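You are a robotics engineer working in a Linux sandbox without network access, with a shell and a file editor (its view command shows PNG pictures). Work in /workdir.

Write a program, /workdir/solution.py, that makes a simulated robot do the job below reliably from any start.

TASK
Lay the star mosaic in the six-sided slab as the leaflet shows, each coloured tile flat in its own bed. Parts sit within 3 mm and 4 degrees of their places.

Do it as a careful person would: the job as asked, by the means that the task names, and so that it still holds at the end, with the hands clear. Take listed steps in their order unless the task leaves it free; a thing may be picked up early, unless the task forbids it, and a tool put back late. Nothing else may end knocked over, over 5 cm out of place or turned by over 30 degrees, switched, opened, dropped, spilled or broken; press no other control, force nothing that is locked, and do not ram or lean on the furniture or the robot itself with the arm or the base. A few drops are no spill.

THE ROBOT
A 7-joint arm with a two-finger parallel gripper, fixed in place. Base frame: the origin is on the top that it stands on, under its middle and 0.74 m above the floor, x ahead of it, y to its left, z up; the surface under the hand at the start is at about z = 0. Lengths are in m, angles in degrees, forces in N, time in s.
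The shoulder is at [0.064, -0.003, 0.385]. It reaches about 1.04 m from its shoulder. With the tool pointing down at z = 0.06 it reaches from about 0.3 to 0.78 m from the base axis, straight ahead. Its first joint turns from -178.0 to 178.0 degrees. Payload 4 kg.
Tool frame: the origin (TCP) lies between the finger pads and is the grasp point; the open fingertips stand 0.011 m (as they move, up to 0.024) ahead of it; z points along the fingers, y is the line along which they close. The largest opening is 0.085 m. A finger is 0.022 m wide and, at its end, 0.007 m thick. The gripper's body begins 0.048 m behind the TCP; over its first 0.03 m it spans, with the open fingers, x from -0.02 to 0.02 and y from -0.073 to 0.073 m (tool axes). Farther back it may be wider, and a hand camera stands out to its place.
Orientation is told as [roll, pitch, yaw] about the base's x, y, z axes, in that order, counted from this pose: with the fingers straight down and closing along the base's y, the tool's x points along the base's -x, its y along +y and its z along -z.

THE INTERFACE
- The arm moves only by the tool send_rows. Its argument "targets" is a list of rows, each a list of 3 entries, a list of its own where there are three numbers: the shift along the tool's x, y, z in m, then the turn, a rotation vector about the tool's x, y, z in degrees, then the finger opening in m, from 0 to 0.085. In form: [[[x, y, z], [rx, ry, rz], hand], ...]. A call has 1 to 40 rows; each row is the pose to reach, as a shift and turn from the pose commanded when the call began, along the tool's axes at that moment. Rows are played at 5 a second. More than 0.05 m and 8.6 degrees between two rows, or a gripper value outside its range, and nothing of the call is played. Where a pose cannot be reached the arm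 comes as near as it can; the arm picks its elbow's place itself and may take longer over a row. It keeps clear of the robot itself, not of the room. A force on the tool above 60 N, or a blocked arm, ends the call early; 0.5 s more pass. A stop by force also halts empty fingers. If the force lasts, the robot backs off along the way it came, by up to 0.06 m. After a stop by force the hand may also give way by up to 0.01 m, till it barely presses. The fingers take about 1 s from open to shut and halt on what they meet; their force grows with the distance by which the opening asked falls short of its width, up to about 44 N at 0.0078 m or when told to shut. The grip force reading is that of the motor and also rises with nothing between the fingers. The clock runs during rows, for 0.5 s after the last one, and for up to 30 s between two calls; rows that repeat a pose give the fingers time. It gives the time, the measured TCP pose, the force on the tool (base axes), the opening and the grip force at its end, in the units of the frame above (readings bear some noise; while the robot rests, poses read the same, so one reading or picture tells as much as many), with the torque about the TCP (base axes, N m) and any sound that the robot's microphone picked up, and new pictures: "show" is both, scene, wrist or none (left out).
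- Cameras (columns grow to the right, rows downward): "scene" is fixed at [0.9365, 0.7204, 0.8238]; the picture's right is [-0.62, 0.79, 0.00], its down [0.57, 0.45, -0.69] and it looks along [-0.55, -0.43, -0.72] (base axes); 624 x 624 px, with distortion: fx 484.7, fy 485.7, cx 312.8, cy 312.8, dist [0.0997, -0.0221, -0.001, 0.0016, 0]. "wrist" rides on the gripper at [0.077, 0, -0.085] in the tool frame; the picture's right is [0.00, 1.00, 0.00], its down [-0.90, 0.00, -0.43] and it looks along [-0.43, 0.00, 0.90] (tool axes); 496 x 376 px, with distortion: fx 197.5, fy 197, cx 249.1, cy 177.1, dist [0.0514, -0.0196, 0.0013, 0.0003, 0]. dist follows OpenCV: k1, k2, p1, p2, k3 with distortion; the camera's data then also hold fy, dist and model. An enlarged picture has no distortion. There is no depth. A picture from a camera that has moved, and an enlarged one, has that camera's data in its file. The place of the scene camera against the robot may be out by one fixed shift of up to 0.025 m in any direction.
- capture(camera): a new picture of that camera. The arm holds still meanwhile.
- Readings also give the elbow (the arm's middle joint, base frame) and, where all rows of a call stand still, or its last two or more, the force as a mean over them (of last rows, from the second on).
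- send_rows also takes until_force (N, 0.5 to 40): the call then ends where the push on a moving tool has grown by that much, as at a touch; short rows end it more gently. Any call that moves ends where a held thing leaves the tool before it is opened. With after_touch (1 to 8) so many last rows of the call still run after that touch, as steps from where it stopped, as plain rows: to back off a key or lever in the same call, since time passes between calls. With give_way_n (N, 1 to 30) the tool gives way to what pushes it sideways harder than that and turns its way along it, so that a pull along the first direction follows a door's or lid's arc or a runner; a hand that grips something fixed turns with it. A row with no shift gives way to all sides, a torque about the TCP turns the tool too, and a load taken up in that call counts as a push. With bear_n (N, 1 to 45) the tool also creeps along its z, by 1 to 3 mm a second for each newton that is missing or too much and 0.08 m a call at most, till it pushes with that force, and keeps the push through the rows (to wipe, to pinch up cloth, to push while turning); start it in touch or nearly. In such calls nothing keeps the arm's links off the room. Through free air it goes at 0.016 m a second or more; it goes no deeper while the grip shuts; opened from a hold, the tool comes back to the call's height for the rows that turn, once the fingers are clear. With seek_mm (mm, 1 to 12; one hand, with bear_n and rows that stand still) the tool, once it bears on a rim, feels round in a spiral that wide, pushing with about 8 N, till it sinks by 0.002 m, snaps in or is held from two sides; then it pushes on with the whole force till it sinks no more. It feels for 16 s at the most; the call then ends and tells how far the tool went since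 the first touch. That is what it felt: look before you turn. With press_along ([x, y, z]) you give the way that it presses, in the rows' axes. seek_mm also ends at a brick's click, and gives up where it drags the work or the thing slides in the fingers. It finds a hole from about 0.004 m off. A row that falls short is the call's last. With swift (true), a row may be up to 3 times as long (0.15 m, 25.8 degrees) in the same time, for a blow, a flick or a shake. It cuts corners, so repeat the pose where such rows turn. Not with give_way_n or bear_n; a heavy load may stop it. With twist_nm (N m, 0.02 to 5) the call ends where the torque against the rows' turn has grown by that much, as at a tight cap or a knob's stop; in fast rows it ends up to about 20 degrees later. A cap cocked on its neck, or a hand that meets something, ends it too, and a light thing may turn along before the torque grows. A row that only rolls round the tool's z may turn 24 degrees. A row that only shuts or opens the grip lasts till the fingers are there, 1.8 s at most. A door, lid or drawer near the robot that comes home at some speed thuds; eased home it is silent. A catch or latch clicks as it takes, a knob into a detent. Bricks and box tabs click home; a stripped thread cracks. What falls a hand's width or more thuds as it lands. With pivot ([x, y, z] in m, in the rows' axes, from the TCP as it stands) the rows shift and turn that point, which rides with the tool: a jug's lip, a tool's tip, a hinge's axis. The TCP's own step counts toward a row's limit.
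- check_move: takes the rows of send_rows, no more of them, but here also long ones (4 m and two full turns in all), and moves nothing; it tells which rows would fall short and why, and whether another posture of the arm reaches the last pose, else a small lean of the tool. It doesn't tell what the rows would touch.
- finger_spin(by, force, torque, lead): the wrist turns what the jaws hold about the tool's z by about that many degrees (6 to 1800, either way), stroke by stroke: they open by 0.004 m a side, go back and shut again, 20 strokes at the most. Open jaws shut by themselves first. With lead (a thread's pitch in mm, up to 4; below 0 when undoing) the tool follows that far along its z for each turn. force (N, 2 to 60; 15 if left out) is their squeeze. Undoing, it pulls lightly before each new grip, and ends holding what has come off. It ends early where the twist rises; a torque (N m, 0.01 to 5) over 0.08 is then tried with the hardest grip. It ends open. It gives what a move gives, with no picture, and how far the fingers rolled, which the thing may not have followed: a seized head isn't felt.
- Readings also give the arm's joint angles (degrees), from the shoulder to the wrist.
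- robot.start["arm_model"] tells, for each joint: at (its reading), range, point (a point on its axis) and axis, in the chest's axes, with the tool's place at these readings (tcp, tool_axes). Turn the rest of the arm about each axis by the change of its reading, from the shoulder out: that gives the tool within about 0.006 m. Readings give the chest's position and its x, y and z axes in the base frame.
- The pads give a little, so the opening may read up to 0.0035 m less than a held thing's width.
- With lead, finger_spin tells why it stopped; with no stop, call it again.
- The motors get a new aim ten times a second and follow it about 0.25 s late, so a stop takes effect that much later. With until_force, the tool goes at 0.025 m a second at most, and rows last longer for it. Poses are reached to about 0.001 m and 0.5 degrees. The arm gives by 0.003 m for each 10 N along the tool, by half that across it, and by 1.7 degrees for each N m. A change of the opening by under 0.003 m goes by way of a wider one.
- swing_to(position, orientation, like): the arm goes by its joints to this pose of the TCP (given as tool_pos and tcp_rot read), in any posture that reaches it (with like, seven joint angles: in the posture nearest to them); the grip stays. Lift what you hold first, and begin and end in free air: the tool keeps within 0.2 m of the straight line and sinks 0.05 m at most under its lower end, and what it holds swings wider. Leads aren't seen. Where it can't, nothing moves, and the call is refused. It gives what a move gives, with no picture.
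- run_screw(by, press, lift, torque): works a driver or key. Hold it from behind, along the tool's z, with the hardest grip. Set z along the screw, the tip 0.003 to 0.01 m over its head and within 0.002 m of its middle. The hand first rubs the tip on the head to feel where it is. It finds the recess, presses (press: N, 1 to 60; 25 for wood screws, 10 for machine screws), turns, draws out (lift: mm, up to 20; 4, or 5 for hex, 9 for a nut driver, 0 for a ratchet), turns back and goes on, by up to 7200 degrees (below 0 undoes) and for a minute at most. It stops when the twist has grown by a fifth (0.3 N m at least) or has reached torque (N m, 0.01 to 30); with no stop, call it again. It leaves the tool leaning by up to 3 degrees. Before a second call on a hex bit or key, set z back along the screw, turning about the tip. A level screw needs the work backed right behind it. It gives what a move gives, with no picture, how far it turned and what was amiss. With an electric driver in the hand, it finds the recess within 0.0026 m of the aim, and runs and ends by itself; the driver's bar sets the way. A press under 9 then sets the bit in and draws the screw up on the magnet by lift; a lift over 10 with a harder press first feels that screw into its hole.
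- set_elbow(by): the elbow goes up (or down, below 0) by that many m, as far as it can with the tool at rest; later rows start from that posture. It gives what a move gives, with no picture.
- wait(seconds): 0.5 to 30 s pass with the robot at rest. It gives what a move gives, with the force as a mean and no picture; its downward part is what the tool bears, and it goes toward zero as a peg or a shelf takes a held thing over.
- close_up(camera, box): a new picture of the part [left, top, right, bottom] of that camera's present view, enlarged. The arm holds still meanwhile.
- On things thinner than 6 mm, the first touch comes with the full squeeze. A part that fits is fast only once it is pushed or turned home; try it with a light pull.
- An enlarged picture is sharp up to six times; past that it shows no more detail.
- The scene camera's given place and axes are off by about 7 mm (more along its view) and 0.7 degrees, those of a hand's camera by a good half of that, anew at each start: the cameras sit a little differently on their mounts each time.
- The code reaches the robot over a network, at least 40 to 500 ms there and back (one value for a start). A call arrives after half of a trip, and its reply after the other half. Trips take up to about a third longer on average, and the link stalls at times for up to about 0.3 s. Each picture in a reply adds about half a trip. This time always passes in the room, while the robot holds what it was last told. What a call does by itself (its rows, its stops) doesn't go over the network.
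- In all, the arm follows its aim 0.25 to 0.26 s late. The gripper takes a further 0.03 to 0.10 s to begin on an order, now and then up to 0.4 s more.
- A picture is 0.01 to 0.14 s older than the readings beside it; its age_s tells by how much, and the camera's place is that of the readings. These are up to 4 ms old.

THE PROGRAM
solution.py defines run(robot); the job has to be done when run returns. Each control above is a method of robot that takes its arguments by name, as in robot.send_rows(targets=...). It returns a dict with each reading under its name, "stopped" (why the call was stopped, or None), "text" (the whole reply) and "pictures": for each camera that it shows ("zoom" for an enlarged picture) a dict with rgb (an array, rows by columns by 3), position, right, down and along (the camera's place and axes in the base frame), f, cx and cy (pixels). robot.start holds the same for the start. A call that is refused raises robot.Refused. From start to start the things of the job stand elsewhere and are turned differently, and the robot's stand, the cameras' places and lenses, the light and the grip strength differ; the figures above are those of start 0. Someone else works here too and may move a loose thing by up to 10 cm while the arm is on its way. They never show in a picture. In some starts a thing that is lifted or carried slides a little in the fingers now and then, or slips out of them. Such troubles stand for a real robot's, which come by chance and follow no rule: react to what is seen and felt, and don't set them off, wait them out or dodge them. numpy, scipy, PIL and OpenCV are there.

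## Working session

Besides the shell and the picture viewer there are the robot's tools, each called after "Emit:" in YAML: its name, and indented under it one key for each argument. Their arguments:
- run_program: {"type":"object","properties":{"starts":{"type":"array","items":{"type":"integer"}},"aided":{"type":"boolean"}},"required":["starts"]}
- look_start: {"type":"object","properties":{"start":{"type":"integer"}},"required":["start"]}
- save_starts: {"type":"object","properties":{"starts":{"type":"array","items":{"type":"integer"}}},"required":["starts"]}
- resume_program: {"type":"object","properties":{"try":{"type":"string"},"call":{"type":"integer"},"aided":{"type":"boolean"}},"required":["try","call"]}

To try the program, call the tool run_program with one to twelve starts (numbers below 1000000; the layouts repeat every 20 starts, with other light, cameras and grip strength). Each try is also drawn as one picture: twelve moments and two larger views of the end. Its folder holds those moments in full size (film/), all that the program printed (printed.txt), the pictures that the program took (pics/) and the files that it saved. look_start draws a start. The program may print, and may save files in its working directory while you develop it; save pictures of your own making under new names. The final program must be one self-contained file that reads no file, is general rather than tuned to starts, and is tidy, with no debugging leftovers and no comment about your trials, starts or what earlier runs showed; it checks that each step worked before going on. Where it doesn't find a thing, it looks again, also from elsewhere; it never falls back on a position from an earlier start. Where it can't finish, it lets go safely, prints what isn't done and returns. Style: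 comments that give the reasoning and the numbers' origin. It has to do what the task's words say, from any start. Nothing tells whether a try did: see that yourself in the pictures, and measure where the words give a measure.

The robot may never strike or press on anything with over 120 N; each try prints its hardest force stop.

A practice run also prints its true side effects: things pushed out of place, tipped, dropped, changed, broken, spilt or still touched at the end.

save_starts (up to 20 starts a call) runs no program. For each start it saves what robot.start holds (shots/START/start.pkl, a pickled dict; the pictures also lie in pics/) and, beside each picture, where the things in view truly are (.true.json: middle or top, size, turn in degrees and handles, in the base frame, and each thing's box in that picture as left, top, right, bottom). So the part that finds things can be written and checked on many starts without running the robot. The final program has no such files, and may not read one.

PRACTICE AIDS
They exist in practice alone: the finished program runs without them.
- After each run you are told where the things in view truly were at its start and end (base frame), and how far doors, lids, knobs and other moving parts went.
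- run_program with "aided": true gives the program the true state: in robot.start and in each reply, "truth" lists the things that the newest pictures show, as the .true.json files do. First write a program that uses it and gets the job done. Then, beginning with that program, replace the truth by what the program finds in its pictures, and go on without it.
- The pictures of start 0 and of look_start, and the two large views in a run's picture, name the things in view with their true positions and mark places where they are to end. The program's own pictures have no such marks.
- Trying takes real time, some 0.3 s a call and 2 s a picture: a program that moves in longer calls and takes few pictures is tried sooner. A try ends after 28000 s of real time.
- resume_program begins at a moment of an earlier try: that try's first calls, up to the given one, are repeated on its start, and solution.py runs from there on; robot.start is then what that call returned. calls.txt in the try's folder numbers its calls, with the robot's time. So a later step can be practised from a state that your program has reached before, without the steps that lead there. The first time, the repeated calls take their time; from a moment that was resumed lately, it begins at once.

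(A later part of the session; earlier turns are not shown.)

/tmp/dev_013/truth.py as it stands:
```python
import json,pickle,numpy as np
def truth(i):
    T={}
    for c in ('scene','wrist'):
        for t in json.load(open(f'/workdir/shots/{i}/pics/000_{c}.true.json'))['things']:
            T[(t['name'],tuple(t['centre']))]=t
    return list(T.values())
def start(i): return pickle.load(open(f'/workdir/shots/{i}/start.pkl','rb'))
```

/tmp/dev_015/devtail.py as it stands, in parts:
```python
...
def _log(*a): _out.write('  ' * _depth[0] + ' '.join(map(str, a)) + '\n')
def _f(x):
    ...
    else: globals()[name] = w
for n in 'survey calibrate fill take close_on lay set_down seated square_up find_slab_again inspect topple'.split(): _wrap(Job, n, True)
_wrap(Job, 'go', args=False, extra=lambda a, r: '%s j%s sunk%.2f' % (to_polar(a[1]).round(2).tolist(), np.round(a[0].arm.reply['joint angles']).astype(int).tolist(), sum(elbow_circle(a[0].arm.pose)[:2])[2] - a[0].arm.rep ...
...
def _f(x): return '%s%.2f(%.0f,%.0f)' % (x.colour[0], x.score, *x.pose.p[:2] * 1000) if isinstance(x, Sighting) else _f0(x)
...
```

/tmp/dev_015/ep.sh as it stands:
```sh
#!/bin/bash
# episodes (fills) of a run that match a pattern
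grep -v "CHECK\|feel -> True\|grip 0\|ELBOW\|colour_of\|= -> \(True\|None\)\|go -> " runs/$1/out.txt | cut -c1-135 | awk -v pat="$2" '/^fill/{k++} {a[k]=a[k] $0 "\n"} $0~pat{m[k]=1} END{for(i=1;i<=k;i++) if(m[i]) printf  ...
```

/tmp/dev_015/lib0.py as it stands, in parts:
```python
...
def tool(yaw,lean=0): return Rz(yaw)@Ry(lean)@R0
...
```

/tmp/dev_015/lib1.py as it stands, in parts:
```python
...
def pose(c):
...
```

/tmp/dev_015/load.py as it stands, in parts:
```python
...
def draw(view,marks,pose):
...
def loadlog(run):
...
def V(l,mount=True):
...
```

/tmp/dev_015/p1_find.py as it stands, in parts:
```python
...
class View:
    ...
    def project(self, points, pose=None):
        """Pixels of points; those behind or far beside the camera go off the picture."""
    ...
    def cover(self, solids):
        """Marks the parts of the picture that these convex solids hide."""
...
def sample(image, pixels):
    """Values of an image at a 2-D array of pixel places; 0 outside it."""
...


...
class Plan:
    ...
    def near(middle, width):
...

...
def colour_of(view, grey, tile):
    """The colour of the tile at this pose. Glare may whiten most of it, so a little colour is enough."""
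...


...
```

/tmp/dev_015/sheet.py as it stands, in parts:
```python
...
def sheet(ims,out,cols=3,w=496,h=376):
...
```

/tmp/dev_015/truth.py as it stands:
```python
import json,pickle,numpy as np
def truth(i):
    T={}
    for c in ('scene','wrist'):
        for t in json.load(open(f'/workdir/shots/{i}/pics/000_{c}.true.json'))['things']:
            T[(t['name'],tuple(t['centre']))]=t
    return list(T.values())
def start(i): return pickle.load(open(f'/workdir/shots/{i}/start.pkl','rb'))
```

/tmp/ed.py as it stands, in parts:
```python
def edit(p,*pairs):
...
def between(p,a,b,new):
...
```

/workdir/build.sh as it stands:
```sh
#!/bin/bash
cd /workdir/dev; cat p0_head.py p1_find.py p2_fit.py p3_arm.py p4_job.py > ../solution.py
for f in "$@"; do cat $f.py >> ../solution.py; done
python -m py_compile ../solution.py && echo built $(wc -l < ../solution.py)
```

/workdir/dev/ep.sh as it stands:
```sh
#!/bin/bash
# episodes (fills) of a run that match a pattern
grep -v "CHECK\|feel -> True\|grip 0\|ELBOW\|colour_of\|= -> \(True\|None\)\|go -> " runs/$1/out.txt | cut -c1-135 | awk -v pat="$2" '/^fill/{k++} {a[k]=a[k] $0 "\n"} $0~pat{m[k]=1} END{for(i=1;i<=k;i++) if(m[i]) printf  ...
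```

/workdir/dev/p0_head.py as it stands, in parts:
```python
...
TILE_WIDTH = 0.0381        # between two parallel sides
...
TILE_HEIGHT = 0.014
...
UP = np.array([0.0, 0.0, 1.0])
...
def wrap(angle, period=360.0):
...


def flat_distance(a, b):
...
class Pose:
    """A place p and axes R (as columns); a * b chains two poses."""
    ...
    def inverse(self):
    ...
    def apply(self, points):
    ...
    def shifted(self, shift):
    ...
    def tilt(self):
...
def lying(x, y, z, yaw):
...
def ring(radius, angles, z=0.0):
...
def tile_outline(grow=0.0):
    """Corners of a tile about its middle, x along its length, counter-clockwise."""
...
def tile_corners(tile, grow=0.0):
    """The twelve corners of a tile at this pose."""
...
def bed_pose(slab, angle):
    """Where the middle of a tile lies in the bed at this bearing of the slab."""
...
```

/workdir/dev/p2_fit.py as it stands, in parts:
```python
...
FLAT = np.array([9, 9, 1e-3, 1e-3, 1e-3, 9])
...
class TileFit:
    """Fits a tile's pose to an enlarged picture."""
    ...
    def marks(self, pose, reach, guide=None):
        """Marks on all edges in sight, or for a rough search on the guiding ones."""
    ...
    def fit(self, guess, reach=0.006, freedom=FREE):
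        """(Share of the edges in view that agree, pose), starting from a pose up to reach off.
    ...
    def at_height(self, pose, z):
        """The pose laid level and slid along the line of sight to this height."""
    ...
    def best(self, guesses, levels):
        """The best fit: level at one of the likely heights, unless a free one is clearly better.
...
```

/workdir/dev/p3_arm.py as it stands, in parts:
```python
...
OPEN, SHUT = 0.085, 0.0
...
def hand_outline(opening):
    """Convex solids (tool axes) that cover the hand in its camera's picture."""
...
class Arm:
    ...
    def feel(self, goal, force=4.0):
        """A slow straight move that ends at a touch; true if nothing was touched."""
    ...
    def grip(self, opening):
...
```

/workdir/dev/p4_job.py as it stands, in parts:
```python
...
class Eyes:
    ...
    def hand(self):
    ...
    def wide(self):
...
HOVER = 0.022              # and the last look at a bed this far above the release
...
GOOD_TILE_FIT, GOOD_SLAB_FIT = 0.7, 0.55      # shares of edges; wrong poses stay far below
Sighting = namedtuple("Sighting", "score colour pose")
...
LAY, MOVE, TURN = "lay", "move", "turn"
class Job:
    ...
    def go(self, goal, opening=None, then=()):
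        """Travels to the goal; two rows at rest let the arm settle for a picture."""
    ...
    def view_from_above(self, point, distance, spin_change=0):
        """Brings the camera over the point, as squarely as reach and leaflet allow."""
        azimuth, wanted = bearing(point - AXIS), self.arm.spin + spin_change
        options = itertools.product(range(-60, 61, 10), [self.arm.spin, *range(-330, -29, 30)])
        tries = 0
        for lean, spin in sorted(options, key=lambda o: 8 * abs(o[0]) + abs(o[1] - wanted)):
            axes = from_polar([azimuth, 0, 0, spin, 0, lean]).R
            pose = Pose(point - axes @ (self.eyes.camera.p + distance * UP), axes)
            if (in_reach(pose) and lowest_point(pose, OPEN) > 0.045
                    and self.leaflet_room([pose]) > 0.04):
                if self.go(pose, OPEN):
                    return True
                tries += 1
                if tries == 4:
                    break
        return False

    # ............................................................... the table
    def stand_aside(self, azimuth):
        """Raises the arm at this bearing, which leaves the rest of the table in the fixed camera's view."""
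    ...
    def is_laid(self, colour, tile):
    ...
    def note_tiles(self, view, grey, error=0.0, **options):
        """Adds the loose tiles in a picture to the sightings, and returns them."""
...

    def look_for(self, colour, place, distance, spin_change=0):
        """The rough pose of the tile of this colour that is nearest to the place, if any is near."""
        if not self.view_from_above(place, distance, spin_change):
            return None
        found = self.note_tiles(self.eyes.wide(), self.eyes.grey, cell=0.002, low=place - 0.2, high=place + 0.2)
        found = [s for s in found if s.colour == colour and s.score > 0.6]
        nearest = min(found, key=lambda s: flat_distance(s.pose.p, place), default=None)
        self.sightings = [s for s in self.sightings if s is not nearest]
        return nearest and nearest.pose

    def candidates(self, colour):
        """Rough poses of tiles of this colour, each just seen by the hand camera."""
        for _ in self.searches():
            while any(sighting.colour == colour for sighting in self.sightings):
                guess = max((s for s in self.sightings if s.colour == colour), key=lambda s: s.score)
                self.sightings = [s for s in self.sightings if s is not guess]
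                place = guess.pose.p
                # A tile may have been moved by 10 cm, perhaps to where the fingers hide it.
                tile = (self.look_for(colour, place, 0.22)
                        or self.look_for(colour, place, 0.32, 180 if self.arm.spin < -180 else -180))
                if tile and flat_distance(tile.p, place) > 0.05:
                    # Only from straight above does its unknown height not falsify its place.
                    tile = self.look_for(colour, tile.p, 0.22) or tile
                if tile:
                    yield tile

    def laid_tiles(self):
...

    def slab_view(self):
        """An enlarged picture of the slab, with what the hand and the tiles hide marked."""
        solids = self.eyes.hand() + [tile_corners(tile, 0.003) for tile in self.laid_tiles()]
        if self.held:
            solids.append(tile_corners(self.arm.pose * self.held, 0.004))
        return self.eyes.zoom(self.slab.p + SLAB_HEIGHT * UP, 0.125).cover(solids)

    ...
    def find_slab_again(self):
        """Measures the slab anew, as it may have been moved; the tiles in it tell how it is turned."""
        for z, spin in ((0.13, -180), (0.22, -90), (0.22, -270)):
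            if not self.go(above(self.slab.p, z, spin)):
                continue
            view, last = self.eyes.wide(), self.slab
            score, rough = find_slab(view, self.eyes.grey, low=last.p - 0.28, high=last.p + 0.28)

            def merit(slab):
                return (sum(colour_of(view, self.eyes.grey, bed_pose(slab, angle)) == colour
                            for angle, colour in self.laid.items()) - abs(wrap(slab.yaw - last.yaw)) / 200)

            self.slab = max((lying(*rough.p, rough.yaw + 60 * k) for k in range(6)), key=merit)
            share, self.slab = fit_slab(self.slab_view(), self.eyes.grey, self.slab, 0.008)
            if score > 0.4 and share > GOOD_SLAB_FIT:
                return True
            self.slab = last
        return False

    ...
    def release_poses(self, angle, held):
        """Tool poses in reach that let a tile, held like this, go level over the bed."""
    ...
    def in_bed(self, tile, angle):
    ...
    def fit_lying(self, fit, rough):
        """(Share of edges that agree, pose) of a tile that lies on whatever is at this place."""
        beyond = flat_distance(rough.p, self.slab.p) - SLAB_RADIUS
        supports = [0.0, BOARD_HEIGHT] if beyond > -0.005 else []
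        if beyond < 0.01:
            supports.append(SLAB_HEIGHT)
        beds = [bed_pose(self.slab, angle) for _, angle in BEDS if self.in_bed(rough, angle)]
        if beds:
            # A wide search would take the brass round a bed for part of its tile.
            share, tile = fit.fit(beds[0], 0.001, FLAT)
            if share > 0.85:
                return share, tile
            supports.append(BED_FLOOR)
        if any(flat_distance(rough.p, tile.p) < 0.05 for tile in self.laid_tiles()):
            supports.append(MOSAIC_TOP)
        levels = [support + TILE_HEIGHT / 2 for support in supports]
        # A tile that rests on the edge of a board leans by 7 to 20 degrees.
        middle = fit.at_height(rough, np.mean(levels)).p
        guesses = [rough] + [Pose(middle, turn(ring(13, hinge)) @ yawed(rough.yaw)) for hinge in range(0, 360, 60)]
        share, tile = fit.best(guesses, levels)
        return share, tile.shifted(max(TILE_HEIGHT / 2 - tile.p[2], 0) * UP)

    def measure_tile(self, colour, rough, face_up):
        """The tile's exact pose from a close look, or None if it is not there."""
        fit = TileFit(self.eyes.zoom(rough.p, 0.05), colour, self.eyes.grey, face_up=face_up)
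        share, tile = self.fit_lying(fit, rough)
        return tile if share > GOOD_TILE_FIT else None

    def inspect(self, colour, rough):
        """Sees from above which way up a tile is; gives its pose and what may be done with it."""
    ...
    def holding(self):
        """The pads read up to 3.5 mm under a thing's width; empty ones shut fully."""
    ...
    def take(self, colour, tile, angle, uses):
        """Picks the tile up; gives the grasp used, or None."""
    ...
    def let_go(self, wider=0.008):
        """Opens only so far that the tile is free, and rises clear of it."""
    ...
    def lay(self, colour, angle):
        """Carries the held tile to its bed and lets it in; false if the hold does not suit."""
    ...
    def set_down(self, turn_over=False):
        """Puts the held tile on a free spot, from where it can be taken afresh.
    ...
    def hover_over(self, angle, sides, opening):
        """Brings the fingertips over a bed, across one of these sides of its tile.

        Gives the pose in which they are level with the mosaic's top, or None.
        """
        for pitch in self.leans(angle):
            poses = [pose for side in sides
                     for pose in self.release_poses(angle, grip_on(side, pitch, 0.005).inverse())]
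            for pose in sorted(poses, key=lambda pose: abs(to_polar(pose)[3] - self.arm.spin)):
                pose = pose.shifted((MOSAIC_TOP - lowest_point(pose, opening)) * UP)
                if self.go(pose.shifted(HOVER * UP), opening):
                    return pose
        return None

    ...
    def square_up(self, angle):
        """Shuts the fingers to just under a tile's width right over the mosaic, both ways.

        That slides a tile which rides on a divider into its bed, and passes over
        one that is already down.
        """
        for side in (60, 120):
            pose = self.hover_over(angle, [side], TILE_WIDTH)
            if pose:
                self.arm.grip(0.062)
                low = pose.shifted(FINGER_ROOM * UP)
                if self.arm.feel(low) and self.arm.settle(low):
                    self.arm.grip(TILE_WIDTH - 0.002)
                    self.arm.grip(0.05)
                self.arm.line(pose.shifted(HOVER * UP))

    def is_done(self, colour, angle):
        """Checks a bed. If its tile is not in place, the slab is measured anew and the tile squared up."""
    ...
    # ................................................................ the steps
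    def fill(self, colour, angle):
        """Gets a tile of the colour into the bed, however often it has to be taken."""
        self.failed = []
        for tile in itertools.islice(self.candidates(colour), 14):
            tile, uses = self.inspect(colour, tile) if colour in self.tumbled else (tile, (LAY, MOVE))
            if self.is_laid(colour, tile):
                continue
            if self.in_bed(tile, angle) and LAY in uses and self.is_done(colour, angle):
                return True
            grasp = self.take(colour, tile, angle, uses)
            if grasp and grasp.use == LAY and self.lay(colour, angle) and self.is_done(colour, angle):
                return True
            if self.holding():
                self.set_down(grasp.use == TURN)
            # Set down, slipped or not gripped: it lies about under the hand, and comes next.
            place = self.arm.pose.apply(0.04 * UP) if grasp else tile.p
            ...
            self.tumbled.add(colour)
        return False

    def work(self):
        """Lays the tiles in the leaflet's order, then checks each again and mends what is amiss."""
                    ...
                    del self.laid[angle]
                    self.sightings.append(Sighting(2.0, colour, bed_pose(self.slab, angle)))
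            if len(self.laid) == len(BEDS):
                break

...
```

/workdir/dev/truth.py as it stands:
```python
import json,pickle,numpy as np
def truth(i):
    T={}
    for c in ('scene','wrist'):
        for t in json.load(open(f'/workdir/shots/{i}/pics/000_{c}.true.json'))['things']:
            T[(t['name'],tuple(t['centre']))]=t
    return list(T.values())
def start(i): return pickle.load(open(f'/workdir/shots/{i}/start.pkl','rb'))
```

```bash
cd /workdir && awk '/^fill yellow 270/{p=1} /^fill red 90/{p=0} p' runs/016_start140/out.txt | grep -v "feel -> True\|grip 0\|ELBOW\|= -> \(True\|None\)\|find_slab \|colour_of -> yellow\|colour_of -> white" | cut -c1-155 | head -75; echo; echo; dev/ep.sh 016_start146 "its_back -> True" | head -40
```

```text
fill yellow 270 @119
  go -> True [60.64, 0.51, 0.14, -116.1, 0.0, 0.0] j[45, 48, -26, 91, 27, 47, 42] sunk0.01
  note_tiles -> (y1.29(274,515),w1.19(422,417)) #23 n=2
  take yellow <274.1 515.1 9.0 y90.0 t0.0> 270 (lay,move) @121
    go -> True [65.72, 0.55, 0.06, -305.72, 24.36, -17.51] j[39, 59, -17, 100, -50, 19, -60] sunk0.01
    best -> (0.973,<275.2 517.6 14.0 y91.5 t0.7>) #24 [err [ 0.2  0.6 -1. ] y0.5 tilt0 yellow]
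    go -> True [65.64, 0.55, 0.06, -304.33, 25.4, -16.47] j[41, 58, -14, 99, -48, 22, -62] sunk0.01
    close_on <275.2 517.6 14.0 y91.5 t0.7> (<278.4 512.9 36.0 y-58.9 t30.3>,120,lay) @130
  = -> (<278.4 512.9 36.0 y-58.9 t30.3>,120,lay) 
  lay yellow 270 @136
    go -> True [32.09, 0.38, 0.07, -182.05, 1.07, 29.98] j[28, 60, -5, 86, 4, 64, -4] sunk0.00
      best -> (0.955,<380.3 200.6 45.0 y-179.6 t1.0>) #25 [err [ 0.3  0.6 -0. ] y0.4 tilt1 yellow]
    measure_held -> True <6.5 0.3 21.3 y-146.6 t29.8>
    fit_slab -> (0.978,<335.2 200.1 -0.0 y90.0 t0.0>) #26 [err [ 0.2  0.1 -9. ] y-0.0 tilt0 six-si]
  seated yellow 270 @149
    go -> True [32.61, 0.37, 0.08, -242.56, -26.63, -13.82] j[83, 56, 38, 129, -12, 2, -78] sunk0.04
  = -> False 
  find_slab_again @153
    go -> True [36.0, 0.34, 0.13, -180.0, 0.0, 0.0] j[2, 45, -49, 125, 60, 38, -59] sunk0.05
    fit_slab -> (0.856,<335.3 200.0 -0.0 y90.0 t0.0>) #29 [err [ 0.3  0.  -9. ] y-0.0 tilt0 six-si]
  square_up 270 @161
    go -> True [32.6, 0.37, 0.07, -242.62, -26.64, -13.79] j[83, 56, 37, 129, -2, 1, -88] sunk0.04
    go -> True [32.1, 0.38, 0.07, -182.12, 1.11, 29.98] j[6, 71, -49, 86, 41, 76, -36] sunk0.08
  seated yellow 270 @187
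    go -> True [32.6, 0.37, 0.08, -242.62, -26.64, -13.79] j[84, 56, 38, 129, -6, 2, -85] sunk0.04
  = -> False 
  go -> True [40.64, 0.36, 0.14, -253.19, 0.0, 0.0] j[15, 39, -36, 122, 44, 32, -116] sunk0.02
  note_tiles -> (y1.27(379,201),w1.18(377,91),w0.98(467,225),r0.96(185,19)) #31 n=4
  inspect yellow <378.7 200.9 9.0 y10.0 t0.0> @199
    go -> True [43.36, 0.36, 0.08, -264.34, 0.0, 0.0] j[27, 45, -23, 122, 48, 22, -131] sunk0.01
    shows_its_back -> False [err [ 0.4 -0.  -0.2] y0.6 tilt0 yellow]
  = -> (<377.4 200.0 20.8 y-0.4 t0.0>,(lay,move)) 
  seated yellow 270 @202
    go -> True [32.6, 0.37, 0.08, -242.62, -26.64, -13.79] j[70, 51, 18, 128, 84, 17, -173] sunk0.01
  = -> False 
  find_slab_again @204
    go -> True [36.0, 0.34, 0.13, -180.0, 0.0, 0.0] j[1, 46, -50, 125, 60, 38, -59] sunk0.05
    fit_slab -> (0.863,<335.1 200.0 -0.0 y90.0 t0.0>) #35 [err [ 0.1  0.  -9. ] y-0.0 tilt0 six-si]
  square_up 270 @207
    go -> True [32.61, 0.37, 0.07, -242.64, -26.64, -13.79] j[84, 56, 37, 129, -4, 2, -86] sunk0.04
    go -> True [32.11, 0.38, 0.07, -182.14, 1.12, 29.98] j[5, 71, -49, 86, 41, 76, -36] sunk0.08
  seated yellow 270 @236
    go -> True [32.61, 0.37, 0.08, -242.64, -26.64, -13.79] j[84, 55, 37, 129, -1, 2, -89] sunk0.04
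  = -> False 
  take yellow <377.4 200.0 20.8 y-0.4 t0.0> 270 (lay,move) @241
    go -> True [32.21, 0.38, 0.07, -242.6, -0.0, -0.0] j[12, 49, -29, 120, 57, 26, -117] sunk0.02
    go -> True [32.22, 0.38, 0.07, -242.7, -0.0, -0.0] j[11, 49, -30, 120, 57, 26, -116] sunk0.03
    close_on <377.3 200.0 20.8 y-0.5 t0.0> (<377.3 200.0 44.4 y-30.5 t0.0>,60,move) @249
  = -> (<377.3 200.0 44.4 y-30.5 t0.0>,60,move) 
  set_down False @255
    go -> True [35.15, 0.55, 0.06, -245.15, 0.0, 0.0] j[15, 64, -37, 83, 46, 49, -98] sunk0.04
      STOPPED stopped in row 9: the force on the tool changed by as much as was aske [-1.6, -0.3, 0.7]
    feel -> False err [-1.   1.4  4.4] F[-1.6, -0.3, 0.7]
  go -> True [42.67, 0.52, 0.14, -252.68, 0.0, 0.0] j[34, 48, -14, 89, 14, 45, -83] sunk0.00
  note_tiles -> (w1.49(426,433),y1.30(508,317),r1.20(506,523)) #39 n=3
  inspect yellow <507.8 317.3 9.0 y0.0 t0.0> @265
    go -> True [42.88, 0.53, 0.08, -260.25, 0.0, 0.0] j[37, 54, -10, 88, 12, 39, -90] sunk0.00
    best -> (0.974,<509.3 317.4 7.0 y0.3 t0.0>) #40 [err [ 0.3  0.4 -0. ] y0.3 tilt0 yellow]
    shows_its_back -> False [err [0.3 0.4 0. ] y0.3 tilt0 yellow]
  = -> (<509.3 317.4 7.0 y0.3 t0.0>,(lay,move)) 
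  take yellow <509.3 317.4 7.0 y0.3 t0.0> 270 (lay,move) @267
    go -> True [37.2, 0.54, 0.06, -246.9, -27.6, -11.77] j[65, 60, 19, 95, 31, 28, -113] sunk0.01
    best -> (1.000,<509.3 317.4 7.0 y0.3 t0.0>) #41 [err [ 0.3  0.4 -0. ] y0.3 tilt0 yellow]
    go -> True [37.2, 0.54, 0.06, -246.9, -27.59, -11.77] j[65, 60, 18, 95, 31, 27, -113] sunk0.01
    close_on <509.3 317.4 7.0 y0.3 t0.0> (<504.6 320.1 29.1 y-29.7 t30.0>,60,lay) @271
  = -> (<504.6 320.1 29.1 y-29.7 t30.0>,60,lay) 
  lay yellow 270 @277
    go -> True [32.86, 0.37, 0.07, -242.88, -26.7, -13.67] j[83, 57, 36, 129, 31, 1, -122] sunk0.04
      best -> (0.947,<378.9 198.0 44.4 y-0.3 t0.0>) #42 [err [-0.1 -0.   0.4] y-0.3 tilt1 yellow]
    measure_held -> True <-6.2 0.1 21.7 y-33.4 t30.2>
    fit_slab -> (1.000,<335.2 200.4 -0.0 y90.0 t0.0>) #43 [err [ 0.2  0.4 -9. ] y-0.0 tilt0 six-si]
  seated yellow 270 @285
    go -> True [32.61, 0.37, 0.08, -242.64, -26.64, -13.79] j[74, 52, 24, 129, 82, 12, -171] sunk0.01
  = -> False 
  find_slab_again @290


fill yellow 150 @97
  note_tiles -> (y1.44(154,-61)) #18 n=1
  take yellow <154.1 -61.1 9.0 y80.0 t0.0> 150 (lay,move) @101
  note_tiles -> (y1.44(154,-61),b1.41(268,-233)) #19 n=2
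  inspect yellow <154.1 -61.1 9.0 y80.0 t0.0> @129
      NOTE out of reach, approached as far as the arm can: row 3 (row 3: the arm would meet the robot's body; short by 0.01 m and 4.0 d
    best -> (0.897,<152.8 -58.6 5.5 y80.6 t1.4>) #20 [err [-0.2  0.4 -1.5] y0.6 tilt0 yellow]
    shows_its_back -> True [err [-0.2  0.4  0. ] y0.6 tilt0 yellow]
  = -> (<152.8 -58.6 7.0 y80.6 t1.4>,(turn,move)) 
  take yellow <152.8 -58.6 7.0 y80.6 t1.4> 150 (turn,move) @133
    best -> (0.899,<152.0 -58.9 7.0 y80.7 t0.0>) #21 [err [-1.   0.1  0. ] y0.7 tilt0 yellow]
    close_on <152.0 -58.9 7.0 y80.7 t0.0> (<154.3 -59.3 23.5 y-9.3 t30.0>,0,move) @142
  = -> (<154.3 -59.3 23.5 y-9.3 t30.0>,0,move) 
  set_down False @149
      STOPPED stopped in row 9: the force on the tool changed by as much as was aske [0.4, 0.0, 1.2]
    feel -> False err [-1.1 -0.6  4.1] F[0.4, 0.0, 1.2]
  note_tiles -> (b1.47(274,-232),y1.43(386,-190),t1.17(266,10)) #23 n=3
  inspect yellow <385.9 -190.1 9.0 y120.0 t0.0> @161
    best -> (0.947,<387.0 -188.5 15.0 y118.9 t0.0>) #24 [err [ 1.  -0.5 -0. ] y-0.1 tilt0 yellow]
    shows_its_back -> False [err [ 1.  -0.5 -0. ] y-0.1 tilt0 yellow]
  = -> (<387.0 -188.5 15.0 y118.9 t0.0>,(lay,move)) 
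  take yellow <387.0 -188.5 15.0 y118.9 t0.0> 150 (lay,move) @164
    best -> (0.918,<386.5 -187.3 15.0 y118.7 t0.0>) #25 [err [ 0.5  0.7 -0. ] y-0.3 tilt0 yellow]
    close_on <386.5 -187.3 15.0 y118.7 t0.0> (<386.5 -187.3 36.6 y88.7 t0.0>,60,lay) @169
  = -> (<386.5 -187.3 36.6 y88.7 t0.0>,60,lay) 
  lay yellow 150 @174
      best -> (0.876,<311.8 213.7 42.2 y59.5 t0.0>) #26 [err [-0.2  0.7  0.2] y-0.5 tilt0 yellow]
    measure_held -> True <-0.9 -0.0 21.5 y-29.3 t0.2>
    fit_slab -> (1.000,<335.1 250.0 -0.0 y89.9 t0.0>) #27 [err [ 0.1  0.  -9. ] y-0.1 tilt0 six-si]
      STOPPED stopped in row 2: the force on the tool changed by as much as was aske [0.7, 0.7, -0.3]
    feel -> False err [ 0.9 -0.2 -0.6] F[0.7, 0.7, -0.3]
  seated yellow 150 @185
    STOPPED stopped in row 7: the force on the tool changed by as much as was aske [1.2, 0.0, -0.5]
    PAT rise -0.3 [1.2, 0.0, -0.5] [err [-0.9 -0.3  0.4] y28.8 tilt0 yellow]
```

```bash
cd /workdir && cat > /tmp/t_c.py <<'EOF'
exec(open('/workdir/dev/load.py').read())
D=loadlog('016_start140'); ims=[]
for n in (27,30):
    l=D[n]; v=V(l); tool=Pose(*l['tool']); v.cover([tool.apply(x) for x in hand_outline(l['gap'])]); bed=bed_pose(Pose(*l['slab']),270)
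    im=v.rgb.astype(np.uint8).copy(); im[v.covered>0]//=2
    spots = tile_outline(-0.004) * np.linspace(0.2, 1, 5)[:, None, None] + UP * TILE_HEIGHT / 2
    for p in v.project(bed.apply(spots)).reshape(-1,2): cv2.circle(im,tuple(p.astype(int)),1,(255,0,255),-1)
    print(colour_of(v,l['grey'],bed)); ims.append(im)
D=loadlog('016_start146'); ims.append(V(D[20]).rgb.astype(np.uint8))
sheet(ims,'/workdir/view/a.png',3,496,376)
EOF
python /tmp/t_c.py; grep -n -A6 "seated yellow 270 @149" runs/016_start140/out.txt | cut -c1-150
```

```text
white
white
133:  seated yellow 270 @149
134-    go -> True [32.61, 0.37, 0.08, -242.56, -26.63, -13.82] j[83, 56, 38, 129, -12, 2, -78] sunk0.04
135-    colour_of -> white 
136-  = -> False 
137-  find_slab_again @153
138-      ELBOW {'by': 0.03962882423561365} [  65   50   12  128   87   21 -174] 4.700000000000017
139-    go -> True [36.0, 0.34, 0.13, -180.0, 0.0, 0.0] j[2, 45, -49, 125, 60, 38, -59] sunk0.05
```

View /workdir/view/a.png

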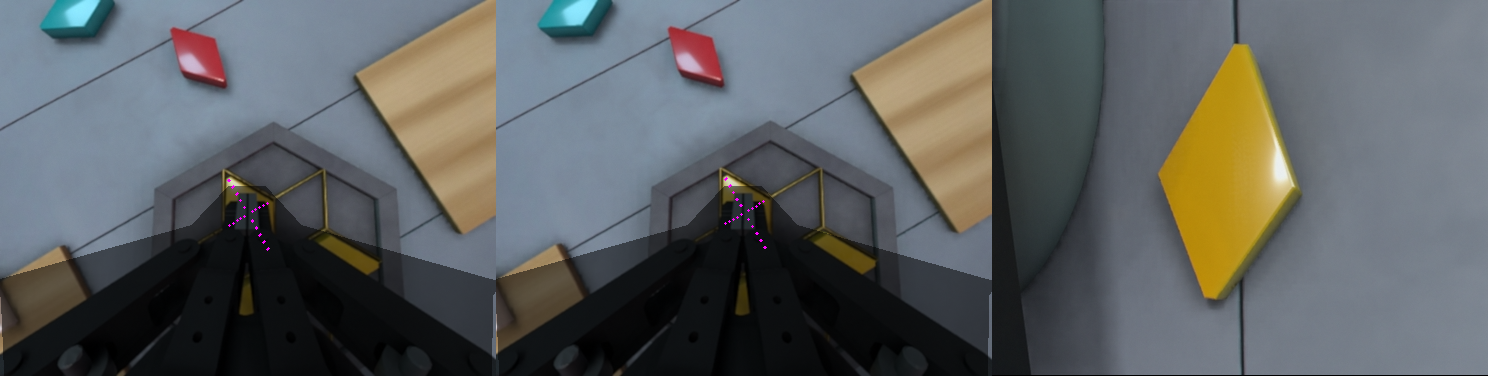

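```bash
cd /workdir && cat > /tmp/t_d.py <<'EOF'
exec(open('/workdir/dev/load.py').read())
def excess(view,tile):
    outline, logs, excess = tile_outline(), np.log(view.rgb + 25), []
    for k in (1, 2, 4, 5):
        a, b = outline[k], outline[(k + 1) % 6]
        inward = np.outer(np.arange(0.0014, 0.0046, 0.0001), np.cross(UP, b - a) / np.linalg.norm(b - a))
        grid = np.linspace(a, b, 80)[10:-10, None] + inward + UP * TILE_HEIGHT / 2
        profiles = sample(logs, view.project(tile.apply(grid))).reshape(4, 15, -1, 3).mean(1)
        change = np.linalg.norm(profiles[:, 6:] - profiles[:, :-6], axis=2)
        excess += list(change[:, :11].max(1) - change[:, -11:].max(1))
    return np.array(excess).reshape(4,4).round(3)
D=loadlog('016_start146'); l=D[20]; v=V(l); fit=TileFit(v,'yellow',l['grey'])
ims=[]
for s,t in (fit.fit(fit.at_height(lying(0.1541,-0.0611,0.009,80),0.007),freedom=FLAT), fit.fit(lying(0.1528,-0.0586,0.0055,80.6))):
    print(s,(t.p*1000).round(1),t.tilt,t.inverse().apply(v.pose.p).round(3)); print(excess(v,t)); ims.append(draw(v,[fit.marks(t,0.001)],t))
t2=t.shifted((0.007-t.p[2])*UP); print(excess(v,t2)); ims.append(draw(v,[fit.marks(t2,0.001)],t2))
sheet([cv2.resize(i,None,fx=1,fy=1) for i in ims],'/workdir/view/a.png',3,640,485)
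import re
for run in sorted(glob.glob('/workdir/runs/01[3456]*')):
    o=open(run+'/out.txt').read(); M=list(re.finditer(r'best -> \(([\d.]+),<(\S+) (\S+) (\S+) y(\S+) t(\S+)>\) #(\d+).*\n\s*shows_its_back -> (\w+).*tilt(\d+) (\w+)',o))
    if not M: continue
    D=loadlog(run.split('/')[-1]); out=[]
    for m in M:
        if float(m[6])>3: continue
        l=D[int(m[7])]; v=V(l); t=lying(*(float(m[k])/1000 for k in (2,3,4)),float(m[5])); e=excess(v,t)
        out.append('%s%s:%.3f'%(m[10][0],'B' if int(m[9])>150 else '',np.percentile(e,25)))
    print(run[-12:],*out)
EOF
python /tmp/t_d.py
```

```text
0.7829977628635346 [153.2 -59.2   7. ] 6.3890569402603996e-06 [-0.024 -0.052  0.152]
[[ 0.009  0.01   0.042 -0.005]
 [ 0.098  0.071  0.046  0.042]
 [ 0.017  0.038  0.052  0.105]
 [-0.068  0.262  0.166  0.108]]
0.8523489932885904 [152.8 -58.6   5.6] 1.6749978365180955 [-0.029 -0.052  0.153]
[[-0.005 -0.001  0.026  0.   ]
 [ 0.013  0.008 -0.007 -0.004]
 [ 0.048  0.066  0.056 -0.004]
 [-0.063  0.276  0.164  0.103]]
[[ 0.263  0.312  0.28   0.274]
 [ 0.249  0.248  0.229  0.228]
 [ 0.058  0.059  0.031 -0.012]
 [-0.054  0.227  0.16   0.109]]
013_start120 y:0.001 y:0.007 y:-0.000 r:0.002 r:-0.001 b:-0.002 t:-0.008
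013_start122 r:-0.005 r:-0.000 t:0.000 t:-0.011 t:0.002 w:0.001 w:0.000
013_start124 r:-0.006 t:0.001 w:0.002
013_start126 y:-0.000 y:0.001 y:0.016 b:0.010 t:0.001 w:0.001 w:0.001
013_start127
013_start128 r:0.006 r:0.005 r:-0.001 r:-0.002
014_start121 y:0.004 b:-0.001
014_start123 r:-0.001 r:0.001 r:-0.001 r:0.001 b:-0.003 b:-0.001
014_start129 rB:0.324 r:-0.002 r:0.001 r:-0.009 r:-0.004 r:0.002 r:0.001
014_start130 y:0.002 y:-0.001 y:0.007 y:0.007 r:-0.001 r:-0.001 r:0.006 r:0.003 t:-0.002
014_start131
014_start132 y:0.002
014_start133 r:-0.004 r:0.000 r:0.008 r:-0.052 r:-0.002
015_start124 r:-0.005 b:0.009 b:0.002 t:0.017
015_start126 y:-0.002 y:-0.005 y:0.002 y:0.658 y:1.110 y:1.027 y:0.735 y:0.774 y:-0.000 y:0.018 b:0.002
015_start134 r:0.012 b:0.008 w:-0.001
015_start135 r:0.006 t:-0.001
015_start137 t:-0.002 wB:0.051 w:0.001
015_start138 y:-0.002 y:0.014 wB:0.047 wB:0.057 w:0.002
015_start139 b:-0.001 t:-0.001 t:0.007
016_start140 y:0.011 y:0.008 b:-0.004 b:-0.008
016_start143 r:-0.001 r:-0.003 r:0.002
016_start146 y:0.001 y:-0.002 y:0.019
016_start159 r:0.012 r:0.004 r:-0.002 r:-0.003 r:0.002 r:-0.003 r:-0.001 r:-0.003 r:-0.002 r:-0.003 r:-0.001 r:-0.005 r:0.006 r:0.000 b:-0.004 b:0.001 b:0.000 w:0.000 w:-0.000 r:0.001
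```

View /workdir/view/a.png

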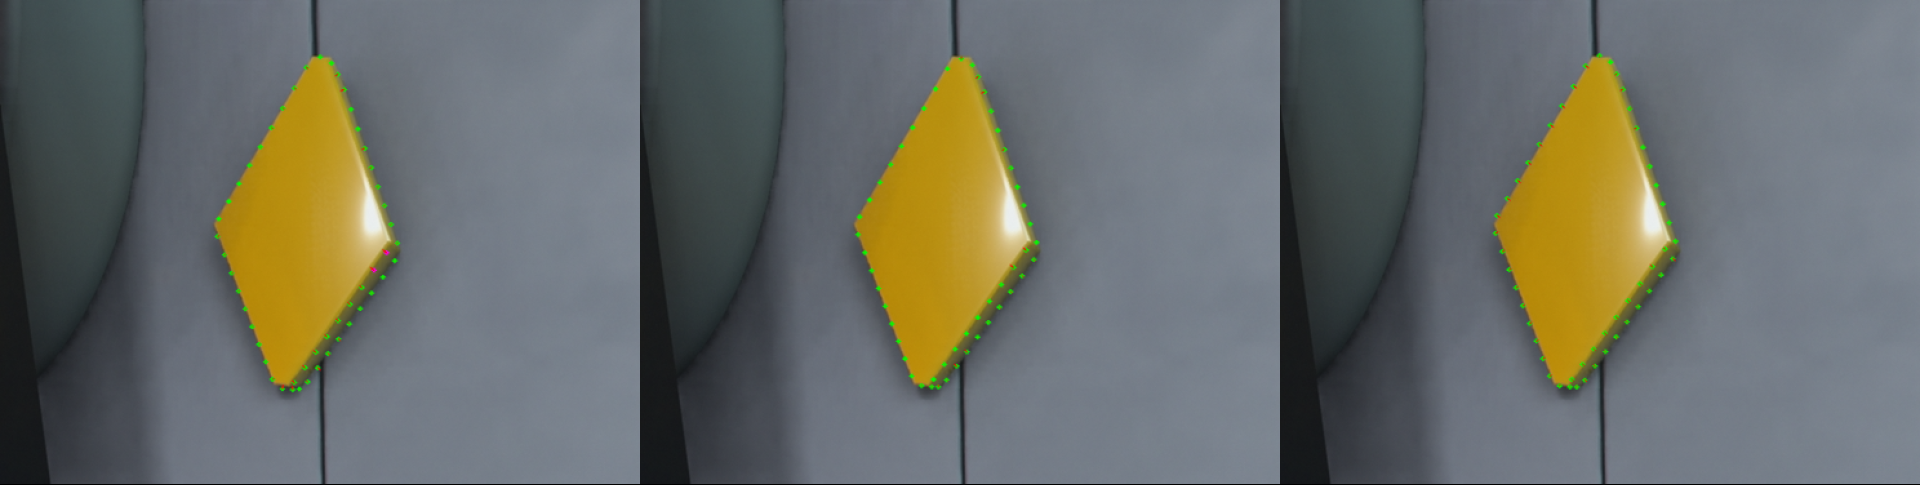

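```bash
cd /workdir && cat dev/t_face.py | head -40; ls runs | head -40 | tr '\n' ' '
```

```text
exec(open('/workdir/dev/load.py').read())
import re,os
data=[]
for f in sorted(glob.glob('/workdir/runs/009*/out.txt')+glob.glob('/workdir/runs/010*/out.txt')):
    run=f.split('/')[-2]; D=loadlog(run)
    for m in re.finditer(r'^TOP (\w+) (\d+)',open(f).read(),re.M):
        col,n=m[1],int(m[2]); l=D[n]; v=V(l)
        T=[t for t in l['truth'] if t['name']==col+' tile']
        if not T: continue
        t=min(T,key=lambda t:np.linalg.norm(v.project(np.array(t['centre']))-[v.rgb.shape[1]/2,v.rgb.shape[0]/2]))
        if t['tilt'] not in (0,180): continue
        best=(0,None)
        for k in range(3):
            ft=TileFit(v,col,l['grey']); best=best_of([best,ft.fit(lying(*t['centre'],t['yaw']+60*k),freedom=FLAT)])
        q,tile=best
        data.append(dict(run=run,n=n,col=col,flip=t['tilt']>90,q=q,tile=(tile.p,tile.R),l=l))
pickle.dump(data,open('/tmp/face.pkl','wb')); print(len(data),sum(d['flip'] for d in data),sorted(round(d['q'],2) for d in data))
002_start8 003_start8 004_start8 005_start5 006_start17 006_start6 006_start7 007_start1 008_start3 009_start12 009_start3 009_start7 010_start100 010_start102 010_start104 010_start105 010_start109 010_start110 010_start113 010_start114 013_start120 013_start122 013_start124 013_start126 013_start127 013_start128 014_start121 014_start123 014_start125 014_start129 014_start130 014_start131 014_start132 014_start133 015_start124 015_start126 015_start134 015_start135 015_start136 015_start137 
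```

```bash
cd /workdir && cat > /tmp/t_e.py <<'EOF'
exec(open('/workdir/dev/load.py').read())
exec(open('/tmp/t_d.py').read().split("D=loadlog")[0].split('\n',1)[1])
import collections
data=pickle.load(open('/tmp/face.pkl','rb')); R=collections.defaultdict(list)
for d in data:
    v=V(d['l']); fit=TileFit(v,d['col'],d['l']['grey']); q,t=fit.best([Pose(*d['tile'])],[0.007,0.015])
    R[d['col'],d['flip']].append(round(float(np.percentile(excess(v,t),25)),3))
for k in sorted(R): print(k,sorted(R[k])[:8] if k[1] else sorted(R[k])[-5:],len(R[k]))
EOF
python /tmp/t_e.py
```

```text
('blue', False) [-0.005, -0.001, -0.0, 0.002, 0.003] 5
('blue', True) [0.076, 0.187, 0.251] 3
('red', False) [-0.002, -0.001] 2
('red', True) [0.127, 0.433] 2
('teal', False) [-0.005, -0.004, -0.002, -0.0, 0.002] 5
('teal', True) [0.027] 1
('white', False) [-0.0, -0.0, -0.0, 0.002, 0.002] 11
('white', True) [0.032, 0.041, 0.059, 0.062, 0.067] 5
('yellow', False) [0.002, 0.003, 0.004, 0.006, 0.006] 6
('yellow', True) [0.007, 0.182, 0.308, 0.35] 4
```

```bash
cd /workdir && cat > /tmp/e5.py <<'EOF'
exec(open('/tmp/ed.py').read())
J='/workdir/dev/p4_job.py'
edit(J,
('''        share, tile = fit.best(guesses, levels)
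        return share, tile.shifted(max(TILE_HEIGHT / 2 - tile.p[2], 0) * UP)
''','''        return fit.best(guesses, levels)
'''),
('''        return tile if share > GOOD_TILE_FIT else None
''','''        return tile.shifted(max(TILE_HEIGHT / 2 - tile.p[2], 0) * UP) if share > GOOD_TILE_FIT else None
'''),
('''        """Brings the fingertips over a bed, across one of these sides of its tile.

        Gives the pose in which they are level with the mosaic's top, or None.
''','''        """Brings the open fingers over a bed, across one of these sides of its tile.

        Gives the pose in which, at this opening, their tips are level with the mosaic's top.
'''),
('''                if self.go(pose.shifted(HOVER * UP), opening):
''','''                if self.go(pose.shifted(HOVER * UP), TILE_WIDTH + 0.024):
'''),
('''            return False
        if self.arm.feel(pose.shifted(0.004 * UP), 3.0):
''','''            return False
        self.arm.grip(SHUT)
        if self.arm.feel(pose.shifted(0.004 * UP), 3.0):
'''),
('''                self.arm.grip(0.062)
''',''),
('''        solids = self.eyes.hand() + [tile_corners(tile, 0.003) for tile in self.laid_tiles()]
        if self.held:
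            solids.append(tile_corners(self.arm.pose * self.held, 0.004))
        return''','''        solids = self.eyes.hand() + self.held_tile() + [tile_corners(tile, 0.003) for tile in self.laid_tiles()]
        return'''),
('''    def slab_view(self):
''','''    def held_tile(self):
        """The solid, if any, that the held tile hides in a picture."""
        return [tile_corners(self.arm.pose * self.held, 0.004)] if self.held else []

    def slab_view(self):
'''),
('''            view, last = self.eyes.wide(), self.slab
''','''            view, last = self.eyes.wide().cover(self.held_tile()), self.slab
'''),
('''                return (sum(colour_of(view, self.eyes.grey, bed_pose(slab, angle)) == colour
                            for angle, colour in self.laid.items()) - abs(wrap(slab.yaw - last.yaw)) / 200)
''','''                # It takes more than two tiles to make a turn by a whole corner credible.
                return (sum(colour_of(view, self.eyes.grey, bed_pose(slab, angle)) == colour
                            for angle, colour in self.laid.items()) - abs(wrap(slab.yaw - last.yaw)) / 25)
'''),
)
between(J,'    def look_for(self','    def candidates(self','''    def tiles_near(self, place, distance=0.22, spin_change=0):
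        """The loose tiles that the hand camera sees from this far above a place."""
        if not self.view_from_above(place, distance, spin_change):
            return []
        found = self.note_tiles(self.eyes.wide(), self.eyes.grey, cell=0.002, low=place - 0.2, high=place + 0.2)
        return [sighting for sighting in found if sighting.score > 0.6]

    def look_for(self, colour, place, *viewpoint):
        """The rough pose of the tile of this colour that is nearest to the place, if any is near."""
        found = [sighting for sighting in self.tiles_near(place, *viewpoint) if sighting.colour == colour]
        nearest = min(found, key=lambda s: flat_distance(s.pose.p, place), default=None)
        self.sightings = [s for s in self.sightings if s is not nearest]
        return nearest and nearest.pose

''')
edit(J,('''(self.look_for(colour, place, 0.22)
''','''(self.look_for(colour, place)
'''),('self.look_for(colour, tile.p, 0.22)','self.look_for(colour, tile.p)'))
between(J,'    def fill(self','    def work(self','''    def expect(self, colour, place, urgency=2.0):
        """Notes a tile that was handled and left about here, any way up; real sightings score under 2."""
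        self.sightings.append(Sighting(urgency, colour, lying(*place[:2], TILE_HEIGHT / 2, 0)))
        self.tumbled.add(colour)

    def clear_bed(self, colour, angle):
        """Looks for loose tiles in the way at a bed. One of its own colour comes next; others are put aside."""
        place = bed_pose(self.slab, angle).p
        for stray in self.tiles_near(place):
            if flat_distance(stray.pose.p, place) > 0.06:
                continue
            if stray.colour == colour:
                self.expect(colour, stray.pose.p, 3.0)
                continue
            tile, uses = self.inspect(stray.colour, stray.pose)
            if uses and self.take(stray.colour, tile, angle, (MOVE,)):
                self.set_down()
                self.expect(stray.colour, self.arm.pose.p)

    def fill(self, colour, angle):
        """Gets a tile of the colour into the bed, however often it has to be taken."""
        self.failed = []
        for tile in itertools.islice(self.candidates(colour), 14):
            tile, uses = self.inspect(colour, tile) if colour in self.tumbled else (tile, (LAY, MOVE))
            if self.is_laid(colour, tile):
                continue
            if self.in_bed(tile, angle) and LAY in uses and self.is_done(colour, angle):
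                return True
            grasp = self.take(colour, tile, angle, uses)
            if grasp and grasp.use == LAY and self.lay(colour, angle) and self.is_done(colour, angle):
                return True
            kept = self.holding()
            if kept:
                self.set_down(grasp.use == TURN)
            # Set down or slipped, it lies about under the hand, and comes next.
            self.expect(colour, self.arm.pose.apply(0.04 * UP) if grasp else tile.p)
            if kept and grasp.use == LAY:
                self.clear_bed(colour, angle)
        return False

''')
edit(J,('''                    self.sightings.append(Sighting(2.0, colour, bed_pose(self.slab, angle)))
''','''                    self.expect(colour, bed_pose(self.slab, angle).p)
'''))
edit('/workdir/dev/devtail.py',("inspect topple'","inspect topple clear_bed'"))
EOF
python /tmp/e5.py
cat > /tmp/t_mv2.py <<'EOF'
exec(open('/workdir/dev/load.py').read())
import re
# tiles that changed place while the hand had not been near them
for run in sorted(glob.glob('/workdir/runs/01[3456]*')):
    o=open(run+'/out.txt').read(); D=loadlog(run.split('/')[-1]); T0=[t for l in list(D.values())[:2] for t in l['truth'] if t['name'].endswith('tile')]
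    first=min([n for n,l in D.items() if l['held']]+[999]); seen=set()
    for n,l in D.items():
        if l['held'] or l['slab'] is None: continue
        for t in l['truth'] or []:
            if not t['name'].endswith('tile') or flat_distance(t['centre'],l['slab'][0])<0.12: continue
            same=[u for u in T0 if u['name']==t['name']]
            if not same: continue
            u=min(same,key=lambda u:flat_distance(u['centre'],t['centre'])); d=flat_distance(u['centre'],t['centre'])
            if 0.015<d<0.105 and n<first+3 and tuple(t['centre']) not in seen:
                seen.add(tuple(t['centre'])); print(run[-12:],n,t['name'],round(d*1000),'dyaw',wrap(t['yaw']-u['yaw'],180))
EOF
python /tmp/t_mv2.py
```

```text
013_start120 11 yellow tile 91 dyaw 71.0
015_start138 11 yellow tile 73 dyaw 0.0
```

```bash
cd /workdir && python - <<'EOF'
exec(open('/workdir/dev/load.py').read())
D=loadlog('013_start120')
for n in (1,2,9,10,11,12,13):
    print(n,[(t['centre'],t['yaw']) for t in D[n]['truth'] if t['name']=='yellow tile'])
EOF
cat > dev/testtail.py <<'EOF'

# ---- fault injection
_fill0 = Job.fill; _k = [-1]; _rng = np.random.default_rng(); _lean0 = Job.leans; _mh0 = Job.measure_held; _once = [False]
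def _plant(self, colour, angle, offset):
    """Leaves a tile of this colour in or on a bed without noting it."""
    for tile in self.candidates(colour):
        grasp = self.take(colour, tile, angle, (LAY,))
        if grasp:
            true = self.slab; self.slab = true.shifted(offset)
            rel = self.release_poses(angle, self.held); self.slab = true
            if rel and self.go(rel[0].shifted(HOVER * UP)):
                self.arm.feel(rel[0].shifted(0.004 * UP)); self.let_go(); _log('TEST planted', colour, angle)
            elif self.holding(): self.set_down()
        break
    self.sightings = [s for s in self.sightings if flat_distance(s.pose.p, self.slab.p) > 0.12]
def _fill(self, colour, angle):
    _k[0] += 1; k = _k[0]; _once[0] = k in (6, 10)
    if k in (4, 9):
        self.slab = lying(*(self.slab.p + ring(_rng.uniform(0.04, 0.1), _rng.uniform(0, 360))), self.slab.yaw + _rng.uniform(-20, 20))
        _log('TEST slab belief', _f(self.slab))
    if k == 0: _plant(self, 'yellow', 30, ring(_rng.choice([0, 0.008]), _rng.uniform(0, 360)))
    if k == 1: _plant(self, 'teal', 150, ring(_rng.choice([0, 0.008]), _rng.uniform(0, 360)))
    if k == 5: _plant(self, 'white', 330, ring(0.02, _rng.uniform(0, 360)))
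    return _fill0(self, colour, angle)
Job.fill = _fill
def _leans(self, angle):
    return [30, -30, 35, -35] if _k[0] in (2, 7) and angle not in self.laid and angle in (270, 180) else _lean0(self, angle)
Job.leans = _leans
def _mh(self, colour):
    r = _mh0(self, colour)
    if _once[0]:
        if not hasattr(self, '_off') or self._offk != _k[0]: self._off, self._offk = ring(0.0055, _rng.uniform(0, 360)), _k[0]
        self.held = self.held.shifted(self._off); _log('TEST offset', self._off)
    return r
Job.measure_held = _mh
_lg0 = Job.let_go
def _lg(self, *a): _once[0] = False; return _lg0(self, *a)
Job.let_go = _lg
EOF
./build.sh devtail testtail
```

```text
1 [([0.399, -0.306, 0.007], -1.0), ([0.275, 0.517, 0.015], 91.0), ([0.406, -0.012, 0.015], -156.0)]
2 [([0.399, -0.306, 0.007], -1.0), ([0.275, 0.517, 0.015], 91.0), ([0.406, -0.012, 0.015], -156.0)]
9 [([0.399, -0.306, 0.007], -1.0), ([0.275, 0.517, 0.015], 91.0), ([0.406, -0.012, 0.015], -156.0)]
10 [([0.399, -0.306, 0.007], -1.0), ([0.275, 0.517, 0.015], 91.0), ([0.406, -0.012, 0.015], -156.0)]
11 [([0.497, -0.004, 0.007], -85.0), ([0.275, 0.517, 0.015], 91.0), ([0.406, -0.012, 0.015], -156.0)]
12 [([0.497, -0.004, 0.007], -85.0), ([0.275, 0.517, 0.015], 91.0), ([0.406, -0.012, 0.015], -156.0)]
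13 [([0.497, -0.004, 0.007], -85.0), ([0.275, 0.517, 0.015], 91.0), ([0.406, -0.012, 0.015], -156.0)]
built 1813
```

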